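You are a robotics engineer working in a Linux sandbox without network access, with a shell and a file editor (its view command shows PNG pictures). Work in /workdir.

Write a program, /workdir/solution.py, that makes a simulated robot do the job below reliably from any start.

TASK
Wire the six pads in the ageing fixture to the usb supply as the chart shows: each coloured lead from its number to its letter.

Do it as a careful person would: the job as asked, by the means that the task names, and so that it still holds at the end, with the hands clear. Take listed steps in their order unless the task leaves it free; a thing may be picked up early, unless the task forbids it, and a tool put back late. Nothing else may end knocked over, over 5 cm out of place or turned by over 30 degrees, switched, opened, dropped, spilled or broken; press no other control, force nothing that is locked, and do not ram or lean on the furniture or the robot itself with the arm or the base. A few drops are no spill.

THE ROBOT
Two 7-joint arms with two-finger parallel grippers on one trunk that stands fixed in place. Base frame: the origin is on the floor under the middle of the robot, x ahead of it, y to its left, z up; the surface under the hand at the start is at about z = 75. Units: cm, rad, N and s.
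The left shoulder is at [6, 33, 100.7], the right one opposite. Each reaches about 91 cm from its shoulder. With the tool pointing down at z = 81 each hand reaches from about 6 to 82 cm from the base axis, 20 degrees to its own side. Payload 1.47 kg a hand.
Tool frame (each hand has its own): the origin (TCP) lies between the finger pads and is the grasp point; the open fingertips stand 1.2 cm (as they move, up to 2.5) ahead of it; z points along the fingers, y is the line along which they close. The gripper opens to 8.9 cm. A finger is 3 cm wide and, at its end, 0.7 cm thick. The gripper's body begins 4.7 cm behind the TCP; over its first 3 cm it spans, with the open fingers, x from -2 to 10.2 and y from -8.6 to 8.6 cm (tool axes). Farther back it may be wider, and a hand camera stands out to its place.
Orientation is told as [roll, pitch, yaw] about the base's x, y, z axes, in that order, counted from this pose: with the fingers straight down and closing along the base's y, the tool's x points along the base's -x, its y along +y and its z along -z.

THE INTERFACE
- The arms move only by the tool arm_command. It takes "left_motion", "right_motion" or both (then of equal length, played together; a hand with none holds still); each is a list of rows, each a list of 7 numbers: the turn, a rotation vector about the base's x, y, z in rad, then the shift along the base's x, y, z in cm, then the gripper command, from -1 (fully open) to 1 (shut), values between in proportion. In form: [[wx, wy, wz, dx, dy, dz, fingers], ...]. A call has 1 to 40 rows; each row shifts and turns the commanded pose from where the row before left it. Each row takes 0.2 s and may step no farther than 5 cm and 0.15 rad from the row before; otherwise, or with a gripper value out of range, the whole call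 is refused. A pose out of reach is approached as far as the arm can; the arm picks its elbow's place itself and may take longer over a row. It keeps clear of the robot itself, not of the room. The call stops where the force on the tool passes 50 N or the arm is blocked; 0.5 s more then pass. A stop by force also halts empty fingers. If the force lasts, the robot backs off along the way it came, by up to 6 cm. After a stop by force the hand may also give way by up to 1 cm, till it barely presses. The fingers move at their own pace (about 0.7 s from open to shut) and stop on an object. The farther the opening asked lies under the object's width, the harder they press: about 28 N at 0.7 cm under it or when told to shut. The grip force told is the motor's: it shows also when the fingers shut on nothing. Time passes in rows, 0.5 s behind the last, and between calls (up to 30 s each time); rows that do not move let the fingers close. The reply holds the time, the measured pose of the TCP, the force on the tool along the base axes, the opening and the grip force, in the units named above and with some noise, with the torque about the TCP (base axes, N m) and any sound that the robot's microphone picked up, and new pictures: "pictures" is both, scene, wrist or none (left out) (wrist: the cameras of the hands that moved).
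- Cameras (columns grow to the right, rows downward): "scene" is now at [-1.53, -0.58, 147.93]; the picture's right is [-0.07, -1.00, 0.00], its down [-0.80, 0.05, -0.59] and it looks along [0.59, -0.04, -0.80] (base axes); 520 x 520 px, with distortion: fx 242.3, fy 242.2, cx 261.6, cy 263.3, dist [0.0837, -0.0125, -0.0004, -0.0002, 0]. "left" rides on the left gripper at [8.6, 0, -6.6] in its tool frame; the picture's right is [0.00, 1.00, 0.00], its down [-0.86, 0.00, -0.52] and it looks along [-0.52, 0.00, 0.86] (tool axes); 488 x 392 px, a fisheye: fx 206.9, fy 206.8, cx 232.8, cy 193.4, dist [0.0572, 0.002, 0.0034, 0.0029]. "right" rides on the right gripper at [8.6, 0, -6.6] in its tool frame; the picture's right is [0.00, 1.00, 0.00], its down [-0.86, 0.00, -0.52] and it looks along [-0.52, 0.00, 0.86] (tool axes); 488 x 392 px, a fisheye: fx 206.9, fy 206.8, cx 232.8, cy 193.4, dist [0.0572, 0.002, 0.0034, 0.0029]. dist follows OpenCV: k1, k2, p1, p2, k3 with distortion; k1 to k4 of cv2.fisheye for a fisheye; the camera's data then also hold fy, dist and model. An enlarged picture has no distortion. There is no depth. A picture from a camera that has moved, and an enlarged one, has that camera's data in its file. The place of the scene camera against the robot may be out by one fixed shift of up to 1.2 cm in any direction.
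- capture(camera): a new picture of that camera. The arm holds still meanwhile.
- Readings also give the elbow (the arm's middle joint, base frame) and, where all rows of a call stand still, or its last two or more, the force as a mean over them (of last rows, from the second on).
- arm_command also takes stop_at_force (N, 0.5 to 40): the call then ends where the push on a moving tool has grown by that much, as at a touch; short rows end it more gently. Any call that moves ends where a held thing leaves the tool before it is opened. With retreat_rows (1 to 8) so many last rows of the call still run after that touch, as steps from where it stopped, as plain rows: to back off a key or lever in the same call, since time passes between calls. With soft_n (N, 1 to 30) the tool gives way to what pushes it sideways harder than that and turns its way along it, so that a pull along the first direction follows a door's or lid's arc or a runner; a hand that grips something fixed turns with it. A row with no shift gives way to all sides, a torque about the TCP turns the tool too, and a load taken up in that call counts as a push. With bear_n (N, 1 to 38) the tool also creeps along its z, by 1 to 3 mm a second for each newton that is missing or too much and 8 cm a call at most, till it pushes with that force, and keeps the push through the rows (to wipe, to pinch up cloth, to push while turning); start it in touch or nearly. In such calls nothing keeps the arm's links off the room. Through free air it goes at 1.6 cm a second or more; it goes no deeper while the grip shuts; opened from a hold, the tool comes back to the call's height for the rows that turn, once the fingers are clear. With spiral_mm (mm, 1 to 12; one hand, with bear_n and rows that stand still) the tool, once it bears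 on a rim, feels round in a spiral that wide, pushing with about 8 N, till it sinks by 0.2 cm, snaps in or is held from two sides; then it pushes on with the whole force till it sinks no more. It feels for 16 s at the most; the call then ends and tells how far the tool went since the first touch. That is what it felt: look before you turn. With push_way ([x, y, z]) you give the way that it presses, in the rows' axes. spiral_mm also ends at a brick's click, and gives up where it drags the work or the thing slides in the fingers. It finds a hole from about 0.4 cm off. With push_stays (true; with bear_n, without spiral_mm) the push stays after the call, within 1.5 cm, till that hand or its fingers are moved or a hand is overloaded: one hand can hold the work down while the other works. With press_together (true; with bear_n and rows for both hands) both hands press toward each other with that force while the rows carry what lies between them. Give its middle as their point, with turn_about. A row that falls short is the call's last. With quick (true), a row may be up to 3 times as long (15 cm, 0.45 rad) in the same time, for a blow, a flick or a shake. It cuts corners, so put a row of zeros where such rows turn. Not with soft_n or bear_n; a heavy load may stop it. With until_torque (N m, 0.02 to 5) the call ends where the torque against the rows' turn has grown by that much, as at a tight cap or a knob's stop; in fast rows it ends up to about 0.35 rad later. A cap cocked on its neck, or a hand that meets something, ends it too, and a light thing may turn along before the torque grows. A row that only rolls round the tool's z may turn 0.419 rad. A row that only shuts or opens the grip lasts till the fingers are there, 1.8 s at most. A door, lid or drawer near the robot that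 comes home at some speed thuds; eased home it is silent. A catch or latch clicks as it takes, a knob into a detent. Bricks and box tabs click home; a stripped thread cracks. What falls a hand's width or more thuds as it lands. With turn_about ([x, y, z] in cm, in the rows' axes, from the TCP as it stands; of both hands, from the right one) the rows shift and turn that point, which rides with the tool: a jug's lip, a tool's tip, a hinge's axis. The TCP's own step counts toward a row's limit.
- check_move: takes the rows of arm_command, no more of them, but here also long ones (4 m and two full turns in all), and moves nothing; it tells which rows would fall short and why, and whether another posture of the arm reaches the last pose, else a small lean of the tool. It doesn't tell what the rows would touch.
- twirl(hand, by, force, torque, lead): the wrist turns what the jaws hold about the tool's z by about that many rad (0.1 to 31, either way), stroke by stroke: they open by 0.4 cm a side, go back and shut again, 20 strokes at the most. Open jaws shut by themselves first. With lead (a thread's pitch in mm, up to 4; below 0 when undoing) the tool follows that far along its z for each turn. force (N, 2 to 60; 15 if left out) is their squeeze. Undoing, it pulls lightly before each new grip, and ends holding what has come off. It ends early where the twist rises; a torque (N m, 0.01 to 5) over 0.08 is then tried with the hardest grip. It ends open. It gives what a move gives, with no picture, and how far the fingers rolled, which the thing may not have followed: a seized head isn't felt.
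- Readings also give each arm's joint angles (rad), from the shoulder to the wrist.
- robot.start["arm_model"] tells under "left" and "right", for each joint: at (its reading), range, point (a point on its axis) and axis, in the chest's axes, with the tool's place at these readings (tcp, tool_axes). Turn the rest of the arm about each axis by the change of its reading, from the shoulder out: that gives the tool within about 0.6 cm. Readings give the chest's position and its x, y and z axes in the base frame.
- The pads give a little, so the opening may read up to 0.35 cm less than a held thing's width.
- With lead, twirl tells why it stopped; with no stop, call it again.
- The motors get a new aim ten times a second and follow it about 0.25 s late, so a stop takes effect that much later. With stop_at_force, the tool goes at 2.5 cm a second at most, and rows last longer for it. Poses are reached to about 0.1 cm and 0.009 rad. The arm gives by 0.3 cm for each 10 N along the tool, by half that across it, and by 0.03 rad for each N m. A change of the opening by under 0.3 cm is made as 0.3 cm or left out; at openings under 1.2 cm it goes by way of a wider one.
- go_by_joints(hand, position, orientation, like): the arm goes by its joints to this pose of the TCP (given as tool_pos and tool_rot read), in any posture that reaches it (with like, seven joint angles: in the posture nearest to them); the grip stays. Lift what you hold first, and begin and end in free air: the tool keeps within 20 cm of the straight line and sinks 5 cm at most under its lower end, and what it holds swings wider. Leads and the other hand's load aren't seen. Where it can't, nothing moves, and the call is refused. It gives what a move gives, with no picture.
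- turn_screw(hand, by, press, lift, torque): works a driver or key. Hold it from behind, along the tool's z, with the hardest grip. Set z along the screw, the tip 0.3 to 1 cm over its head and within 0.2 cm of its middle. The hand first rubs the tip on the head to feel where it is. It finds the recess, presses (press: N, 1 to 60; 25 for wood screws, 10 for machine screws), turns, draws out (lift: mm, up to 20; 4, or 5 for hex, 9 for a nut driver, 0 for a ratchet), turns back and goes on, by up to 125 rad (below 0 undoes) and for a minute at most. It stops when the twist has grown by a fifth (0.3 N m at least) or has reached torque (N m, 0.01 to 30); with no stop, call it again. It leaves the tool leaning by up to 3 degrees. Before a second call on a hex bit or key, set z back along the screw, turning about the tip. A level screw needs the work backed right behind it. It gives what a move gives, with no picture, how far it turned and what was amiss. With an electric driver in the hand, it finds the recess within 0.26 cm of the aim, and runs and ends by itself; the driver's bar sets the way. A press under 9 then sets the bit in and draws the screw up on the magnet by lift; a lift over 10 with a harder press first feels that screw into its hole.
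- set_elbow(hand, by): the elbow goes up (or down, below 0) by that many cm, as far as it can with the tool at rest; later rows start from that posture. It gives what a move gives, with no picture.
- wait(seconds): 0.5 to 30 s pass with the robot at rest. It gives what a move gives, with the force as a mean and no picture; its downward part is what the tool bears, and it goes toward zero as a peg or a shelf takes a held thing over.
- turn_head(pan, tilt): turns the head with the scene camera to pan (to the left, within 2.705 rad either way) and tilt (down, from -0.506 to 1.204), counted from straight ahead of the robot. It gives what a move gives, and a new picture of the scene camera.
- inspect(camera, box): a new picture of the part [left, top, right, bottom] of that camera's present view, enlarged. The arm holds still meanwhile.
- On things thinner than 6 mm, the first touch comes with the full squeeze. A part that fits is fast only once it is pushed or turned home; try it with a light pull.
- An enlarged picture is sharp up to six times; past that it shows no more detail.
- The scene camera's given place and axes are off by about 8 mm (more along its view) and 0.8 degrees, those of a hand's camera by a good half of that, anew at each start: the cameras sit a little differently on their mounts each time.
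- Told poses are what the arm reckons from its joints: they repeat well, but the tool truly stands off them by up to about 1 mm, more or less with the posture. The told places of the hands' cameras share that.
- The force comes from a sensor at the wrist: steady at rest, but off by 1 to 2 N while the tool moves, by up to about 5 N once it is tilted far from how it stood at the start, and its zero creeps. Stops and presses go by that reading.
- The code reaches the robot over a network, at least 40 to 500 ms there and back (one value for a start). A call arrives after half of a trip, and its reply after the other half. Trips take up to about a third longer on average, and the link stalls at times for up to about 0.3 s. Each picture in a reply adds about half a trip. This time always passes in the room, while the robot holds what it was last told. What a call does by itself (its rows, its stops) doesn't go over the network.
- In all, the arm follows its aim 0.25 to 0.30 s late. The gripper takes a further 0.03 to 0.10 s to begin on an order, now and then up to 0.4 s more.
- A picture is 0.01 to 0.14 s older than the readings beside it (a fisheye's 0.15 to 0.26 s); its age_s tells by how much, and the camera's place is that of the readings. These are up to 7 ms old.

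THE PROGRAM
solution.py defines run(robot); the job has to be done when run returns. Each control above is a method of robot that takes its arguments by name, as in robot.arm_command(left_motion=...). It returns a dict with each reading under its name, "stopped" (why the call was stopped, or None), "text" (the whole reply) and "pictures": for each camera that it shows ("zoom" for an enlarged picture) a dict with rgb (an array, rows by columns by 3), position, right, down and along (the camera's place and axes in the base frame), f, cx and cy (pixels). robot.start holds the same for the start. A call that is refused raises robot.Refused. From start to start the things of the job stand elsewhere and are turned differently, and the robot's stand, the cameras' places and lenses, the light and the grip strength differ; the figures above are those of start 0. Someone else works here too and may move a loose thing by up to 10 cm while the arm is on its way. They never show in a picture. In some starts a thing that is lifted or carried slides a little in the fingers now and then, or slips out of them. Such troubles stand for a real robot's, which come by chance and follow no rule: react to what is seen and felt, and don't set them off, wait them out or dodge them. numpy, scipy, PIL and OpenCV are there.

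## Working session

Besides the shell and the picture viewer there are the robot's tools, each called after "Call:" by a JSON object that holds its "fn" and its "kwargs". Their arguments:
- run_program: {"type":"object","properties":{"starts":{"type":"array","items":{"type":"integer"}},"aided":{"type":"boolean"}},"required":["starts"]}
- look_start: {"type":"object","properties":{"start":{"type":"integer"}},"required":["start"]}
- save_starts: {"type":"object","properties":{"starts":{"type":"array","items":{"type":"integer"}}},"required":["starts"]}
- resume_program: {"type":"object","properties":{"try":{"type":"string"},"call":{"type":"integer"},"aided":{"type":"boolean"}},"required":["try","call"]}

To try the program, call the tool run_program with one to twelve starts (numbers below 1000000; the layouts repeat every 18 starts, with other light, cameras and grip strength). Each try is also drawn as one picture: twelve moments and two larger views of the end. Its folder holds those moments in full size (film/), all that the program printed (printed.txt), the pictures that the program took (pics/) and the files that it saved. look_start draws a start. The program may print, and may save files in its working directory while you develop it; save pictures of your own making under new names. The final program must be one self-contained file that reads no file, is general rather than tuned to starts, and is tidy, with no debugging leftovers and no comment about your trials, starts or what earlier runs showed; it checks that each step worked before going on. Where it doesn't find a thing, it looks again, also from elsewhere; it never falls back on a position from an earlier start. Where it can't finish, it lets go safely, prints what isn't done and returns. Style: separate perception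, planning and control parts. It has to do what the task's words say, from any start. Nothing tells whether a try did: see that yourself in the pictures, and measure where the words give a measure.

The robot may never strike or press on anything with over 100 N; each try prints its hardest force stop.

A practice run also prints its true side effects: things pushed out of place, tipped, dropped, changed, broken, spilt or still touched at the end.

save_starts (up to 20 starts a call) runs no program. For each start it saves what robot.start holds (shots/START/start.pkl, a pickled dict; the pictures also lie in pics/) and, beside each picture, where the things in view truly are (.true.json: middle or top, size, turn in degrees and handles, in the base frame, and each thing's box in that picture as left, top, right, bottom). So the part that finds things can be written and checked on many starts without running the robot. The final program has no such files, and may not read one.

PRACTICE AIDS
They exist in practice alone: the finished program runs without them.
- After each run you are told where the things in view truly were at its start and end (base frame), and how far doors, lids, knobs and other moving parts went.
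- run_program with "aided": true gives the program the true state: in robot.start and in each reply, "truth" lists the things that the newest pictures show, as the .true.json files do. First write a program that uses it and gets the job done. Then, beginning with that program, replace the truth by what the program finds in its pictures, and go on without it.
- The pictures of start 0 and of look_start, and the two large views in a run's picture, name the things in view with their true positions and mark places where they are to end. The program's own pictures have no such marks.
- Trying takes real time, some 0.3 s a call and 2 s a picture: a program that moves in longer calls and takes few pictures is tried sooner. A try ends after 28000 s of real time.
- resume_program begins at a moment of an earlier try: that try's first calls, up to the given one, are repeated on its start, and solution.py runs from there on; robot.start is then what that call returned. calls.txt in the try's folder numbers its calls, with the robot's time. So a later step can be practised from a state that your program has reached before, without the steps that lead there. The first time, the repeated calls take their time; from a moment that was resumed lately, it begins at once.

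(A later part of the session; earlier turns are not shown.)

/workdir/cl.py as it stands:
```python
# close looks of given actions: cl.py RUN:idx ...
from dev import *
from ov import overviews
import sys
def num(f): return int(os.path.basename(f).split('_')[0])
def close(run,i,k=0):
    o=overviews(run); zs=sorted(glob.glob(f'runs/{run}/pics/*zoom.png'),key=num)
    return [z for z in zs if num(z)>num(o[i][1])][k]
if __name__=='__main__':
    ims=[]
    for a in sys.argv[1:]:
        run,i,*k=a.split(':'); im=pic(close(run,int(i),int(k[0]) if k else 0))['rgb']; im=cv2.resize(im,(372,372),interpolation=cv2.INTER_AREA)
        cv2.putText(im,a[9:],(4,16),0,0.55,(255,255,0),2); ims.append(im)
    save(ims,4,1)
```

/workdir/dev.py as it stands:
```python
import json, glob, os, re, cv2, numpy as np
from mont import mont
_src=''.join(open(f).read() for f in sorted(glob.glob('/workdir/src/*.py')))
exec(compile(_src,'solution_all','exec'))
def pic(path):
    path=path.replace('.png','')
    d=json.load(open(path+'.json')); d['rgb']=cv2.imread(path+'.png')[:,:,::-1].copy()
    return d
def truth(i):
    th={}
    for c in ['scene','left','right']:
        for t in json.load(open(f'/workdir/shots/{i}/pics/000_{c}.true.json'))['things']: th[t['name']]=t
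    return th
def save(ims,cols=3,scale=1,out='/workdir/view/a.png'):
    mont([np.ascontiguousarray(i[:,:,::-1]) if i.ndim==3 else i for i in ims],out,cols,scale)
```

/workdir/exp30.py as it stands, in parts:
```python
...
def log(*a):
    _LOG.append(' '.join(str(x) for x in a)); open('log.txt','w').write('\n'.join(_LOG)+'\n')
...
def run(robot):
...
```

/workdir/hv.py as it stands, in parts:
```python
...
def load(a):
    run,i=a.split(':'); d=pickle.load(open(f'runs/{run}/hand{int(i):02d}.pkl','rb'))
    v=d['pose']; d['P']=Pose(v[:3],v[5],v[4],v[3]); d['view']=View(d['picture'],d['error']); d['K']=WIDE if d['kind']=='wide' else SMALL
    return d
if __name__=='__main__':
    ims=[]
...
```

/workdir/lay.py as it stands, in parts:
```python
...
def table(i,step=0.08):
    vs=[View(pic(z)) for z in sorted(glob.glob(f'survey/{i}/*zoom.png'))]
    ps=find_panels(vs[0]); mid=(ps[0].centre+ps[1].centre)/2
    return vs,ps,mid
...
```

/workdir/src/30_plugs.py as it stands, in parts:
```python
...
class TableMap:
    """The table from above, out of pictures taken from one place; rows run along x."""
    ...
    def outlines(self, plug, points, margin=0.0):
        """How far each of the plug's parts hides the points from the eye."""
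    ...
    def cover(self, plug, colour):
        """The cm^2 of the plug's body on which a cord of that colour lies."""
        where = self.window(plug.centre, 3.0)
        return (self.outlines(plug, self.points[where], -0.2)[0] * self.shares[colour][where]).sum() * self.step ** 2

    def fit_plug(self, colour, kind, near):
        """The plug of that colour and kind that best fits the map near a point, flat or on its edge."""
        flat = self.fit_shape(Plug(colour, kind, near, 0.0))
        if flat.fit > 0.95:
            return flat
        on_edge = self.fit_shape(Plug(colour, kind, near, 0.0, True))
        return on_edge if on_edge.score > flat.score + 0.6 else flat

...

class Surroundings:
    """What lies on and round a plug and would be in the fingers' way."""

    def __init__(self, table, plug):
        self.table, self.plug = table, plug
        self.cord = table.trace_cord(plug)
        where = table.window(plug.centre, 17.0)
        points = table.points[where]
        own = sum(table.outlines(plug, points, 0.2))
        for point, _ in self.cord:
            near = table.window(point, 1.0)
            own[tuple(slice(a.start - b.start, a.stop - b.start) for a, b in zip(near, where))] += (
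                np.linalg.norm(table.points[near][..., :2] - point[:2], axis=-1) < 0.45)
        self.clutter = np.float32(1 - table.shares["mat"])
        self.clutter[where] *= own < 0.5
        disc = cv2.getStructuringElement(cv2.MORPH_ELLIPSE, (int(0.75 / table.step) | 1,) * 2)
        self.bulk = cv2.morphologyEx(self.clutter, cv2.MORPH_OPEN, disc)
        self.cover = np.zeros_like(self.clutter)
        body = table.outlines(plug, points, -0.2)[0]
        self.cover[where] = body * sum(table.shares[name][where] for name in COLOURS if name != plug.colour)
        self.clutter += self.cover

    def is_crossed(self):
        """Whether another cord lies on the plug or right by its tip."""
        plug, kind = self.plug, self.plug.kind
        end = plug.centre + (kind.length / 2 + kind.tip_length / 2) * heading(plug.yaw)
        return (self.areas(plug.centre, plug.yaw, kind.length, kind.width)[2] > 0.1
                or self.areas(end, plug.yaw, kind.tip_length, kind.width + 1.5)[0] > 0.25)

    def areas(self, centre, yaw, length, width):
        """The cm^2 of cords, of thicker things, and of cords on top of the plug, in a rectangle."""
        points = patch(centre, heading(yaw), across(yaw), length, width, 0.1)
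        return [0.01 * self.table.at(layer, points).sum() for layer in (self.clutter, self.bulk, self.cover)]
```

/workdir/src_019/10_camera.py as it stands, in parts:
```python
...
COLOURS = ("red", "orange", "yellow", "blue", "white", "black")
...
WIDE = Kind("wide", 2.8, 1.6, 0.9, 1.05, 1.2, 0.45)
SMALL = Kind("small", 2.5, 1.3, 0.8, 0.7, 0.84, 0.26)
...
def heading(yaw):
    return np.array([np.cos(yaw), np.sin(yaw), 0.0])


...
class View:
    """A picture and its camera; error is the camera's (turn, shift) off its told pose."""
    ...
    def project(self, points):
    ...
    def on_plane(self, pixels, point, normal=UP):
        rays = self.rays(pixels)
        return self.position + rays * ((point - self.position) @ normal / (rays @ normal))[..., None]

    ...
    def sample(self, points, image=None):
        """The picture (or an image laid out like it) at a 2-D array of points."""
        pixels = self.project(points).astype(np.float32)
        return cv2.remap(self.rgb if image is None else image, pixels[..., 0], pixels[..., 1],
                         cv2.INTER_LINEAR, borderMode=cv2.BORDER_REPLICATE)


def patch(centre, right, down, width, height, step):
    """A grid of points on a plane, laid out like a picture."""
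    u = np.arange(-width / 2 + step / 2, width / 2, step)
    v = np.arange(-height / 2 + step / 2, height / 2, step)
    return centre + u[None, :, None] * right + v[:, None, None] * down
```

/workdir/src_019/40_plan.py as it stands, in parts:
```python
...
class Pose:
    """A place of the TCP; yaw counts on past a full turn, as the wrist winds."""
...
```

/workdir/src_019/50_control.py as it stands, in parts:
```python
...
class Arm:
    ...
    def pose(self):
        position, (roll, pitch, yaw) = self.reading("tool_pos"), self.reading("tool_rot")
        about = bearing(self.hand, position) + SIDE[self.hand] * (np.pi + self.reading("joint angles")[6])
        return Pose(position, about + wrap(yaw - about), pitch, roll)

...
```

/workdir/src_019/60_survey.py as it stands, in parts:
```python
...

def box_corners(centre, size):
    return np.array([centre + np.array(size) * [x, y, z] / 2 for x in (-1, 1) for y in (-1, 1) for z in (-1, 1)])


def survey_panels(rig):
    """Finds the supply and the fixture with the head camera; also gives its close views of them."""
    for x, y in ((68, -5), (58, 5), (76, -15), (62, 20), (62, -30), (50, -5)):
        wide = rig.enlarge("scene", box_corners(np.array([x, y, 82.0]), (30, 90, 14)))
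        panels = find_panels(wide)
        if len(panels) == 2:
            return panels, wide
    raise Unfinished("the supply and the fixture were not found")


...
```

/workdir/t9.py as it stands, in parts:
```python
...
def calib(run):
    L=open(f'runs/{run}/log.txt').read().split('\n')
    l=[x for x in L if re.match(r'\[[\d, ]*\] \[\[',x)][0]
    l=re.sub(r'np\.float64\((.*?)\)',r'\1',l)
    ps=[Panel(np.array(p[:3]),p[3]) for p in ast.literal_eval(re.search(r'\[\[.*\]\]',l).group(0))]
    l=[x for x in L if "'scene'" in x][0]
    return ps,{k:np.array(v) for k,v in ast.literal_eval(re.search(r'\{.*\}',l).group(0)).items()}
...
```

View /workdir/view/a.png

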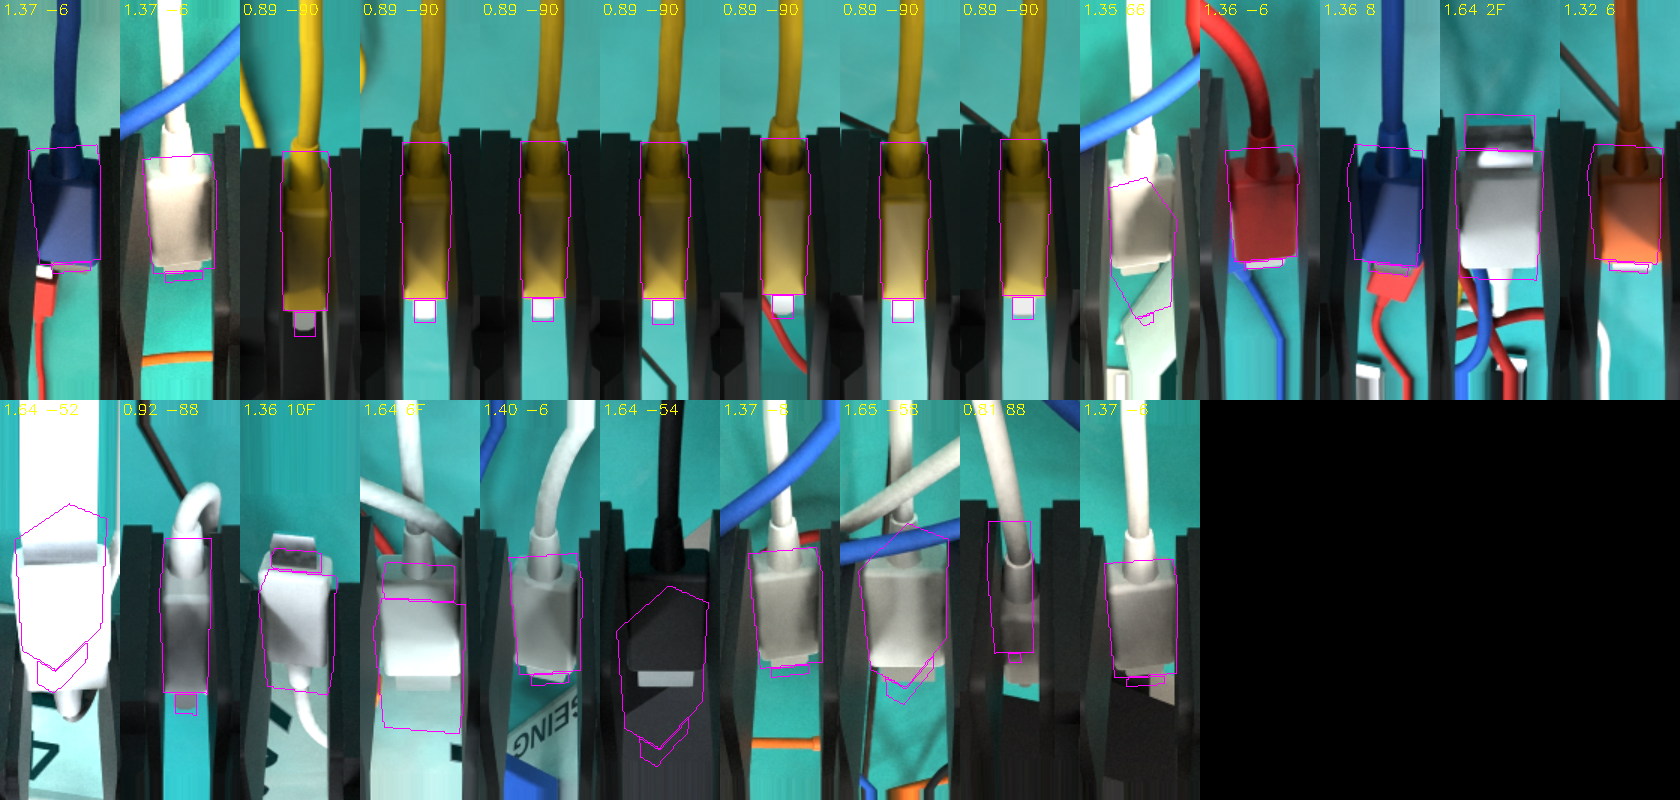

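```bash
cd /workdir && cp src_019/30_plugs.py src/30_plugs.py && cat > src/35_held.py <<'EOF'


# =============================================================================
# Perception: a plug between the fingers
# =============================================================================

def span_across(kind, roll):
    """The opening of fingers that hold a plug which is rolled that far about its length."""
    return kind.width * np.abs(np.cos(roll)) + kind.height * np.abs(np.sin(roll))


def edge_field(rgb):
    """Edges as complex numbers: their strength (0 to 1) at twice the angle of their normal."""
    level = cv2.GaussianBlur(np.sqrt(rgb.astype(np.float32) / 255), (0, 0), 1.2)
    slopes = np.gradient(level, axis=1) + 1j * np.gradient(level, axis=0)
    field = (slopes ** 2).mean(-1)
    field = ndimage.gaussian_filter(field / (np.abs(field) + 0.012 ** 2), 1.5)
    return [np.float32(field.real), np.float32(field.imag)]


def cross_edges(middle, size, eye):
    """The edges round a box's two ends that an eye sees; the box lies along x."""
    for end, axis, side in product((-1, 1), (1, 2), (-1, 1)):
        corner = np.array([end, 0.0, 0.0]) + side * np.eye(3)[axis]
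        if np.any(corner * (eye - middle) > np.array(size) / 2):
            yield [middle + (corner + way * np.eye(3)[3 - axis]) * size / 2 for way in (-1, 1)]


def held_roll(view, pose, kind, centre, opening, flipped):
    """How far a held plug, whose middle is about at centre in the tool frame, is rolled against the tool."""
    axes, step = pose.axes(), 0.03
    middle = pose.position + axes @ centre
    sight = (middle - view.position) / np.linalg.norm(middle - view.position)
    frame = np.array([axes[:, 1], np.cross(sight, axes[:, 1])])
    field = edge_field(view.sample(patch(middle, *frame, 78 * step, 210 * step, step)))
    body = np.array([kind.length, kind.width, kind.height]) - 0.1
    tip = np.array([-(kind.length + kind.tip_length) / 2, 0, 0]), (kind.tip_length, kind.tip_width, kind.tip_height)

    def fit(roll):
        turn = axes @ Rotation.from_euler("zx", [np.pi * flipped, roll]).as_matrix()
        eye, model = (view.position - middle) @ turn, np.zeros((160, 70, 2), np.float32)

        def cells(points):
            seen = view.on_plane(view.project(middle + np.array(points) @ turn.T), middle, sight)
            return np.int32(16 * ((seen - middle) @ frame.T / step + [34.5, 79.5]))

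        for part in [tip, (np.zeros(3), body)][::-1 if flipped else 1]:
            cv2.fillConvexPoly(model, cv2.convexHull(cells(box_corners(*part))), (0, 0), shift=4)
            for start, end in map(cells, cross_edges(*part, eye)):
                angle = 2 * np.arctan2(*(end - start)[::-1])
                weight = -1 / max(abs(np.cos(angle / 2)), abs(np.sin(angle / 2)))
                cv2.line(model, start, end, (weight * np.cos(angle), weight * np.sin(angle)), shift=4)
        scores = sum(cv2.matchTemplate(field[k], model[..., k].copy(), cv2.TM_CCORR) for k in (0, 1))
        if DRAW is not None: DRAW[roll] = (model, np.unravel_index(scores.argmax(), scores.shape), view.sample(patch(middle, *frame, 78 * step, 210 * step, step)), scores.max() * step) #DBG
        return scores.max() * step - 0.3 * np.abs(model).max(-1).sum() * step - ((span_across(kind, roll) + 0.025 - opening) / 0.1) ** 2

    return max(np.radians(np.arange(-90, 90, 2)), key=fit)
DRAW = None #DBG
EOF
python3 - <<'EOF'
import re
s=open('/workdir/src/60_survey.py').read()
a=s.index('def box_corners'); b=s.index('def survey_panels')
f=s[a:b]; open('/workdir/src/60_survey.py','w').write(s.replace(f,''))
s=open('/workdir/src/10_camera.py').read()
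open('/workdir/src/10_camera.py','w').write(s.replace('def patch(',f+'def patch('))
EOF
cat > hf.py <<'EOF'
from dev import *
import dev, pickle, sys
def one(f,draw=False):
    d=pickle.load(open(f,'rb')); k=WIDE if d['kind']=='wide' else SMALL
    v=d['pose']; pose=Pose(v[:3],v[5],v[4],v[3]); view=View(d['picture'],d['error'])
    c=d['centre'] if 'centre' in d else d['tip']+[k.length/2+k.tip_length,0,0]
    dev.DRAW={} if draw else None
    r=held_roll(view,pose,k,c,d['width'],d.get('flipped',0)); im=None
    if draw:
        m,(y,x),rgb,sc=dev.DRAW[r]; im=cv2.resize(rgb,None,fx=1.5,fy=1.5)
        for yy,xx in np.argwhere(np.abs(m).max(-1)>0)[::2]: im[int((yy+y)*1.5),int((xx+x)*1.5)]=(255,0,255)
        cv2.putText(im,'%.2f %d %.1f'%(d['width'],round(np.degrees(r)),sc),(2,14),0,0.5,(255,255,0),1)
        if 'true' in d: cv2.putText(im,'true %d'%round(np.degrees(d['true'])),(2,30),0,0.5,(255,255,0),1)
    return d,r,im
if __name__=='__main__':
    fs=sorted(glob.glob('runs/%s*/hand*.pkl'%sys.argv[1])); odd=[]
    from multiprocessing import Pool
    res=Pool(8).map(one,fs)
    for f,(d,r,_) in zip(fs,res):
        if 'true' in d or 0.08<abs(r)<1.5 or d['width']<1 and abs(r)<1.5: odd.append(f); print(f[14:-4].replace('/hand',':'),d['colour'],d['kind'][0],d['width'],'%d'%round(np.degrees(r)),'true %d'%round(np.degrees(d['true'])) if 'true' in d else '',end=' | ')
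    print(len(fs),len(odd))
    save([one(f,True)[2] for f in odd[:42]],14,1)
EOF
time python3 hf.py 019
```

```text
0:06 orange s 1.27 -68  | 0:08 white s 1.37 6  | 1:07 blue w 1.63 -60  | 15:15 black s 1.29 66  | 16:00 red s 1.36 6  | 16:01 blue s 1.36 -62  | 16:13 yellow s 1.28 -68  | 6:11 orange s 1.32 -64  | 7:13 white s 1.4 -8  | 8:00 red s 1.37 8  | 8:03 orange s 1.29 -66  | 186 11
real	0m44.096s
user	1m19.117s
sys	0m0.578s
```

```bash
cd /workdir && sed -n 1,25p t9.py && python3 - <<'EOF'
p='/workdir/src/30_plugs.py'
s=open(p).read()
old=s[s.index('        self.cover = np.zeros_like(self.clutter)'):s.index('    def is_crossed(self):')]
new='''        self.cover = np.zeros_like(self.clutter)
        hidden = bridged(table.shares[plug.colour][where] * (own < 0.5), 4.0 / table.step)
        others = sum(table.shares[name][where] for name in COLOURS if name != plug.colour)
        self.cover[where] = table.outlines(plug, points, -0.2)[0] * np.maximum(others, hidden)
        self.clutter += self.cover

'''
s=s.replace(old,new)
s=s.replace('''class Surroundings:''','''def bridged(share, gap):
    """The cords in a map, with straight breaks of up to gap cells filled in."""
    cords = cv2.morphologyEx(np.uint8(share > 0.5), cv2.MORPH_OPEN, np.ones((3, 3), np.uint8))
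    half, filled = int(gap / 2), []
    for yaw in np.radians(np.arange(0, 180, 15)):
        line, end = np.zeros((2 * half + 1,) * 2, np.uint8), np.int32(half * heading(yaw)[:2])
        cv2.line(line, half + end, half - end, 1)
        filled.append(cv2.morphologyEx(cords, cv2.MORPH_CLOSE, line | line[::-1, ::-1]))
    return np.max(filled, axis=0)


class Surroundings:''')
open(p,'w').write(s)
EOF
cat > gs.py <<'EOF'
# grip statistics: features of the used hold against the outcome
from dev import *
from t9 import calib
from cl import close
import sys,pickle
def acts(run):
    A=[]
    for l in open(f'runs/{run}/log.txt').read().split('\n'):
        if re.match(r'\d+ seated',l): A.append([l])
        elif A: A[-1].append(l)
    return A
def one(run):
    ps,err=calib(run); out=[]
    for i,a in enumerate(acts(run)):
        plan=next((l for l in a if l.startswith('  plan')),None); g=next((l for l in a if l.startswith('  grip')),None)
        if not plan or not g: continue
        m=re.match(r'  plan (\w+) (\w+) \((\S+) (\S+)\) (\S+)deg \S+ \| (\w) (\w+) w(\S+) off(\S+) yaw(\S+) lean(\S+)',plan)
        kind=WIDE if m[1]=='wide' else SMALL; near=np.array([float(m[3]),float(m[4]),75.4]); hand='left' if m[6]=='l' else 'right'
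        if float(m[8])<0.5: continue
        t=TableMap([View(pic(close(run,i)),err[hand])],ps,near,(26,26),0.05); p=t.fit_plug(m[2],kind,near); S=Surroundings(t,p)
        pt=p.centre+float(m[9])*heading(p.yaw); f=S.areas(pt,p.yaw,3.4,kind.width+2.0)
        dn=float(next(l for l in a if l.startswith('  down')).split()[1]); w=float(g.split(' w ')[1].split()[0])
        out.append((run[9:]+':%d'%i,*np.round(f,2),round(p.fit,2),float(m[11]),dn,w))
    return out
if __name__=='__main__':
    from multiprocessing import Pool
    R=sum(Pool(6).map(one,[os.path.basename(r) for r in sorted(glob.glob('runs/%s*'%sys.argv[1]))]),[])
    pickle.dump(R,open('gs.pkl','wb'))
    for name,k,edges in (('cords',1,(0,.15,.5,1,2,3,9)),('bulk',2,(0,.05,.2,.5,1,2,9)),('cover',3,(0,.05,.2,.5,1,9)),('fit',4,(0,.8,1,1.2,1.4,9))):
        print(name,*['%s-%s: %d/%d'%(a,b,sum(r[-1]>0.6 for r in R if a<=r[k]<b and not r[5]),sum(1 for r in R if a<=r[k]<b and not r[5])) for a,b in zip(edges,edges[1:])],sep=' | ')
    print(*[' '.join(map(str,r)) for r in R if r[-1]<0.6],sep=' | ')
EOF
time python3 gs.py 019
```

```text
from dev import *
import sys,ast,time
from ov import overviews
from t6 import draw
def calib(run):
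    L=open(f'runs/{run}/log.txt').read().split('\n')
    l=[x for x in L if re.match(r'\[[\d, ]*\] \[\[',x)][0]
    l=re.sub(r'np\.float64\((.*?)\)',r'\1',l)
    ps=[Panel(np.array(p[:3]),p[3]) for p in ast.literal_eval(re.search(r'\[\[.*\]\]',l).group(0))]
    l=[x for x in L if "'scene'" in x][0]
    return ps,{k:np.array(v) for k,v in ast.literal_eval(re.search(r'\{.*\}',l).group(0)).items()}
def omap(run,i):
    ps,err=calib(run)
    vs=[View(pic(z),err['scene']) for z in overviews(run)[i]]
    mid=(ps[0].centre+ps[1].centre)/2*[1,1,0]+[-17,0,TABLE_Z]
    return TableMap(vs,ps,mid,(42,110),0.08),ps
if __name__=='__main__':
    exec(open('dbg.py').read())
    ims=[]
    for i in map(int,sys.argv[2:]):
        m,ps=omap(sys.argv[1],i); t=time.time()
        plugs=[p for c in COLOURS for p in m.plugs(c,(WIDE,SMALL))]
        print(i,'%.1fs'%(time.time()-t),[describe(p) for p in plugs])
        ims.append(draw(m,plugs)); ims.append(np.uint8(np.dstack([m.shares['black'],m.shares['white'],m.shares['metal']])*255)[::-1,::-1])
    save(ims,1 if len(ims)<3 else 2,1 if len(ims)<3 else 0.55)
cords | 0-0.15: 100/104 | 0.15-0.5: 23/25 | 0.5-1: 27/33 | 1-2: 18/29 | 2-3: 6/13 | 3-9: 1/11
bulk | 0-0.05: 164/185 | 0.05-0.2: 7/12 | 0.2-0.5: 4/7 | 0.5-1: 0/4 | 1-2: 0/4 | 2-9: 0/3
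cover | 0-0.05: 160/178 | 0.05-0.2: 5/10 | 0.2-0.5: 5/14 | 0.5-1: 5/11 | 1-9: 0/2
fit | 0-0.8: 1/4 | 0.8-1: 9/16 | 1-1.2: 23/31 | 1.2-1.4: 118/134 | 1.4-9: 24/30
0:13 1.63 0.0 0.13 0.86 0.0 0.63 0.29 | 0:14 2.36 1.12 0.05 1.14 0.0 0.79 0.0 | 0:15 4.11 0.83 0.52 0.88 0.0 0.68 0.0 | 0:16 3.48 0.0 0.47 0.78 0.0 0.36 0.25 | 1:10 3.29 1.7 0.0 1.44 0.0 0.67 0.0 | 1:11 3.15 1.96 0.0 1.46 0.0 0.68 0.0 | 1:12 3.27 1.55 0.0 1.46 0.0 0.66 0.0 | 1:13 4.17 2.7 0.0 1.46 0.0 0.58 0.0 | 1:14 4.27 2.61 0.0 1.45 0.0 0.57 0.0 | 1:15 3.38 2.02 0.0 1.46 0.0 0.67 0.0 | 1:16 1.31 0.06 0.0 1.36 0.17 0.2 0.0 | 1:19 3.46 0.64 0.18 0.92 0.0 0.02 0.0 | 1:21 1.31 0.0 0.0 1.13 0.0 0.66 0.0 | 1:22 0.89 0.0 0.0 1.12 0.0 1.31 0.0 | 1:23 1.17 0.0 0.0 1.04 0.17 0.39 0.0 | 1:25 0.95 0.0 0.0 1.05 0.17 0.79 0.0 | 13:8 1.89 0.2 0.2 1.2 0.0 0.78 0.0 | 15:12 0.58 0.0 0.24 1.23 0.0 0.73 0.15 | 15:14 1.3 0.0 0.0 1.28 0.0 0.49 0.0 | 16:8 0.07 0.0 0.0 1.33 0.0 0.77 0.0 | 16:11 0.42 0.0 0.0 1.33 0.0 0.72 0.0 | 16:17 1.83 0.73 0.0 1.25 0.0 0.91 0.0 | 16:18 2.35 0.27 1.01 0.71 0.0 0.7 0.0 | 16:24 2.11 0.04 0.77 0.74 0.0 0.71 0.0 | 16:25 0.98 0.0 0.0 1.27 0.0 0.7 0.0 | 16:27 0.99 0.0 0.53 0.8 0.0 0.84 0.0 | 16:28 0.91 0.0 0.33 0.84 0.0 0.8 0.0 | 4:4 1.77 0.05 0.0 1.38 -0.17 0.27 0.0 | 4:5 1.84 0.35 0.0 1.38 -0.17 0.3 0.0 | 4:6 0.81 0.31 0.0 1.37 -0.17 0.26 0.0 | 5:5 0.03 0.0 0.0 1.35 -0.17 0.23 0.0 | 5:17 1.31 0.0 0.14 1.38 0.0 0.8 0.13 | 6:6 0.11 0.09 0.0 1.35 0.0 0.58 0.0 | 6:7 0.13 0.12 0.0 1.36 0.0 0.46 0.0 | 6:8 0.09 0.07 0.0 1.36 0.0 0.65 0.0 | 6:17 2.46 0.0 0.27 1.06 0.0 0.7 0.0 | 6:18 1.43 0.07 0.21 1.18 0.0 0.53 0.0 | 6:19 3.12 0.11 0.28 1.15 0.0 0.91 0.0 | 6:20 2.34 0.0 0.24 1.18 0.0 0.77 0.0 | 6:21 2.93 0.23 0.49 0.86 0.0 0.88 0.0 | 6:22 2.57 0.66 0.16 0.88 0.0 0.6 0.0 | 7:7 1.74 0.0 0.95 1.25 0.0 0.87 0.0 |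 7:8 1.76 0.0 1.0 1.24 0.0 0.87 0.0 | 7:9 1.76 0.0 0.97 1.25 0.0 0.82 0.13 | 7:10 1.75 0.0 0.87 1.25 0.0 0.85 0.0 | 8:5 0.01 0.0 0.0 1.31 -0.17 -0.07 0.0 | 8:14 0.79 0.0 0.03 1.12 0.0 0.69 0.0 | 8:15 0.48 0.0 0.0 1.2 0.0 0.64 0.0
real	0m38.383s
user	1m6.823s
sys	0m4.762s
```

```bash
cd /workdir && for a in 16:8 16:9 16:11 16:12 6:6 6:7 6:8 6:9 8:15 15:14 16:25; do r=${a%:*}; i=${a#*:}; echo -n "$r:"; python3 sm.py 019_start$r $i $i | cut -c1-150; done; python3 cl.py 019_start16:8 019_start16:11 019_start6:6 019_start6:8 019_start8:15 019_start15:14 019_start16:25 019_start7:8
```

```text
16:8 463 3+9 wred 53,7 l w1.6 y-1 esc2.5 L[-1. 0.] => dn0.77 g0.0
16:9 493 3+9 wred 54,7 l MOVE off0.0 y-2 L[0. 0.] => g1.85 h1.81
16:11 558 3+9 wred 54,7 l w1.6 y1 L[ 2. -0.] => dn0.72 g0.0
16:12 584 3+9 wred 54,7 l MOVE off0.6 y-3 L[ 0.9 -0.5] => g1.85 h1.81
6:6 329 3+9 sblue 37,17 l w1.3 y130 L[0. 0.] => dn0.58 g0.0
6:7 357 3+9 sblue 37,17 l w1.3 y130 L[1. 0.] => dn0.46 g0.0
6:8 384 3+9 sblue 37,17 l w1.3 y129 L[0. 1.] => dn0.65 g0.0
6:9 409 3+9 sblue 37,17 l MOVE off-1.7 y129 L[0. 0.] => g1.27 laid(39 9 0.16)
8:15 801 9+3 swhite 39,15 r w1.3 y-160 L[ 1. -0.] => dn0.64 g0.0
15:14 828 9+3 sblack 48,-7 r w1.3 y-67 L[ 0.9 -0.5] => dn0.49 g0.0
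16:25 1282 10+2 wwhite 63,2 l MOVE y13 L[-1. 0.] => dn0.70 g0.0
```

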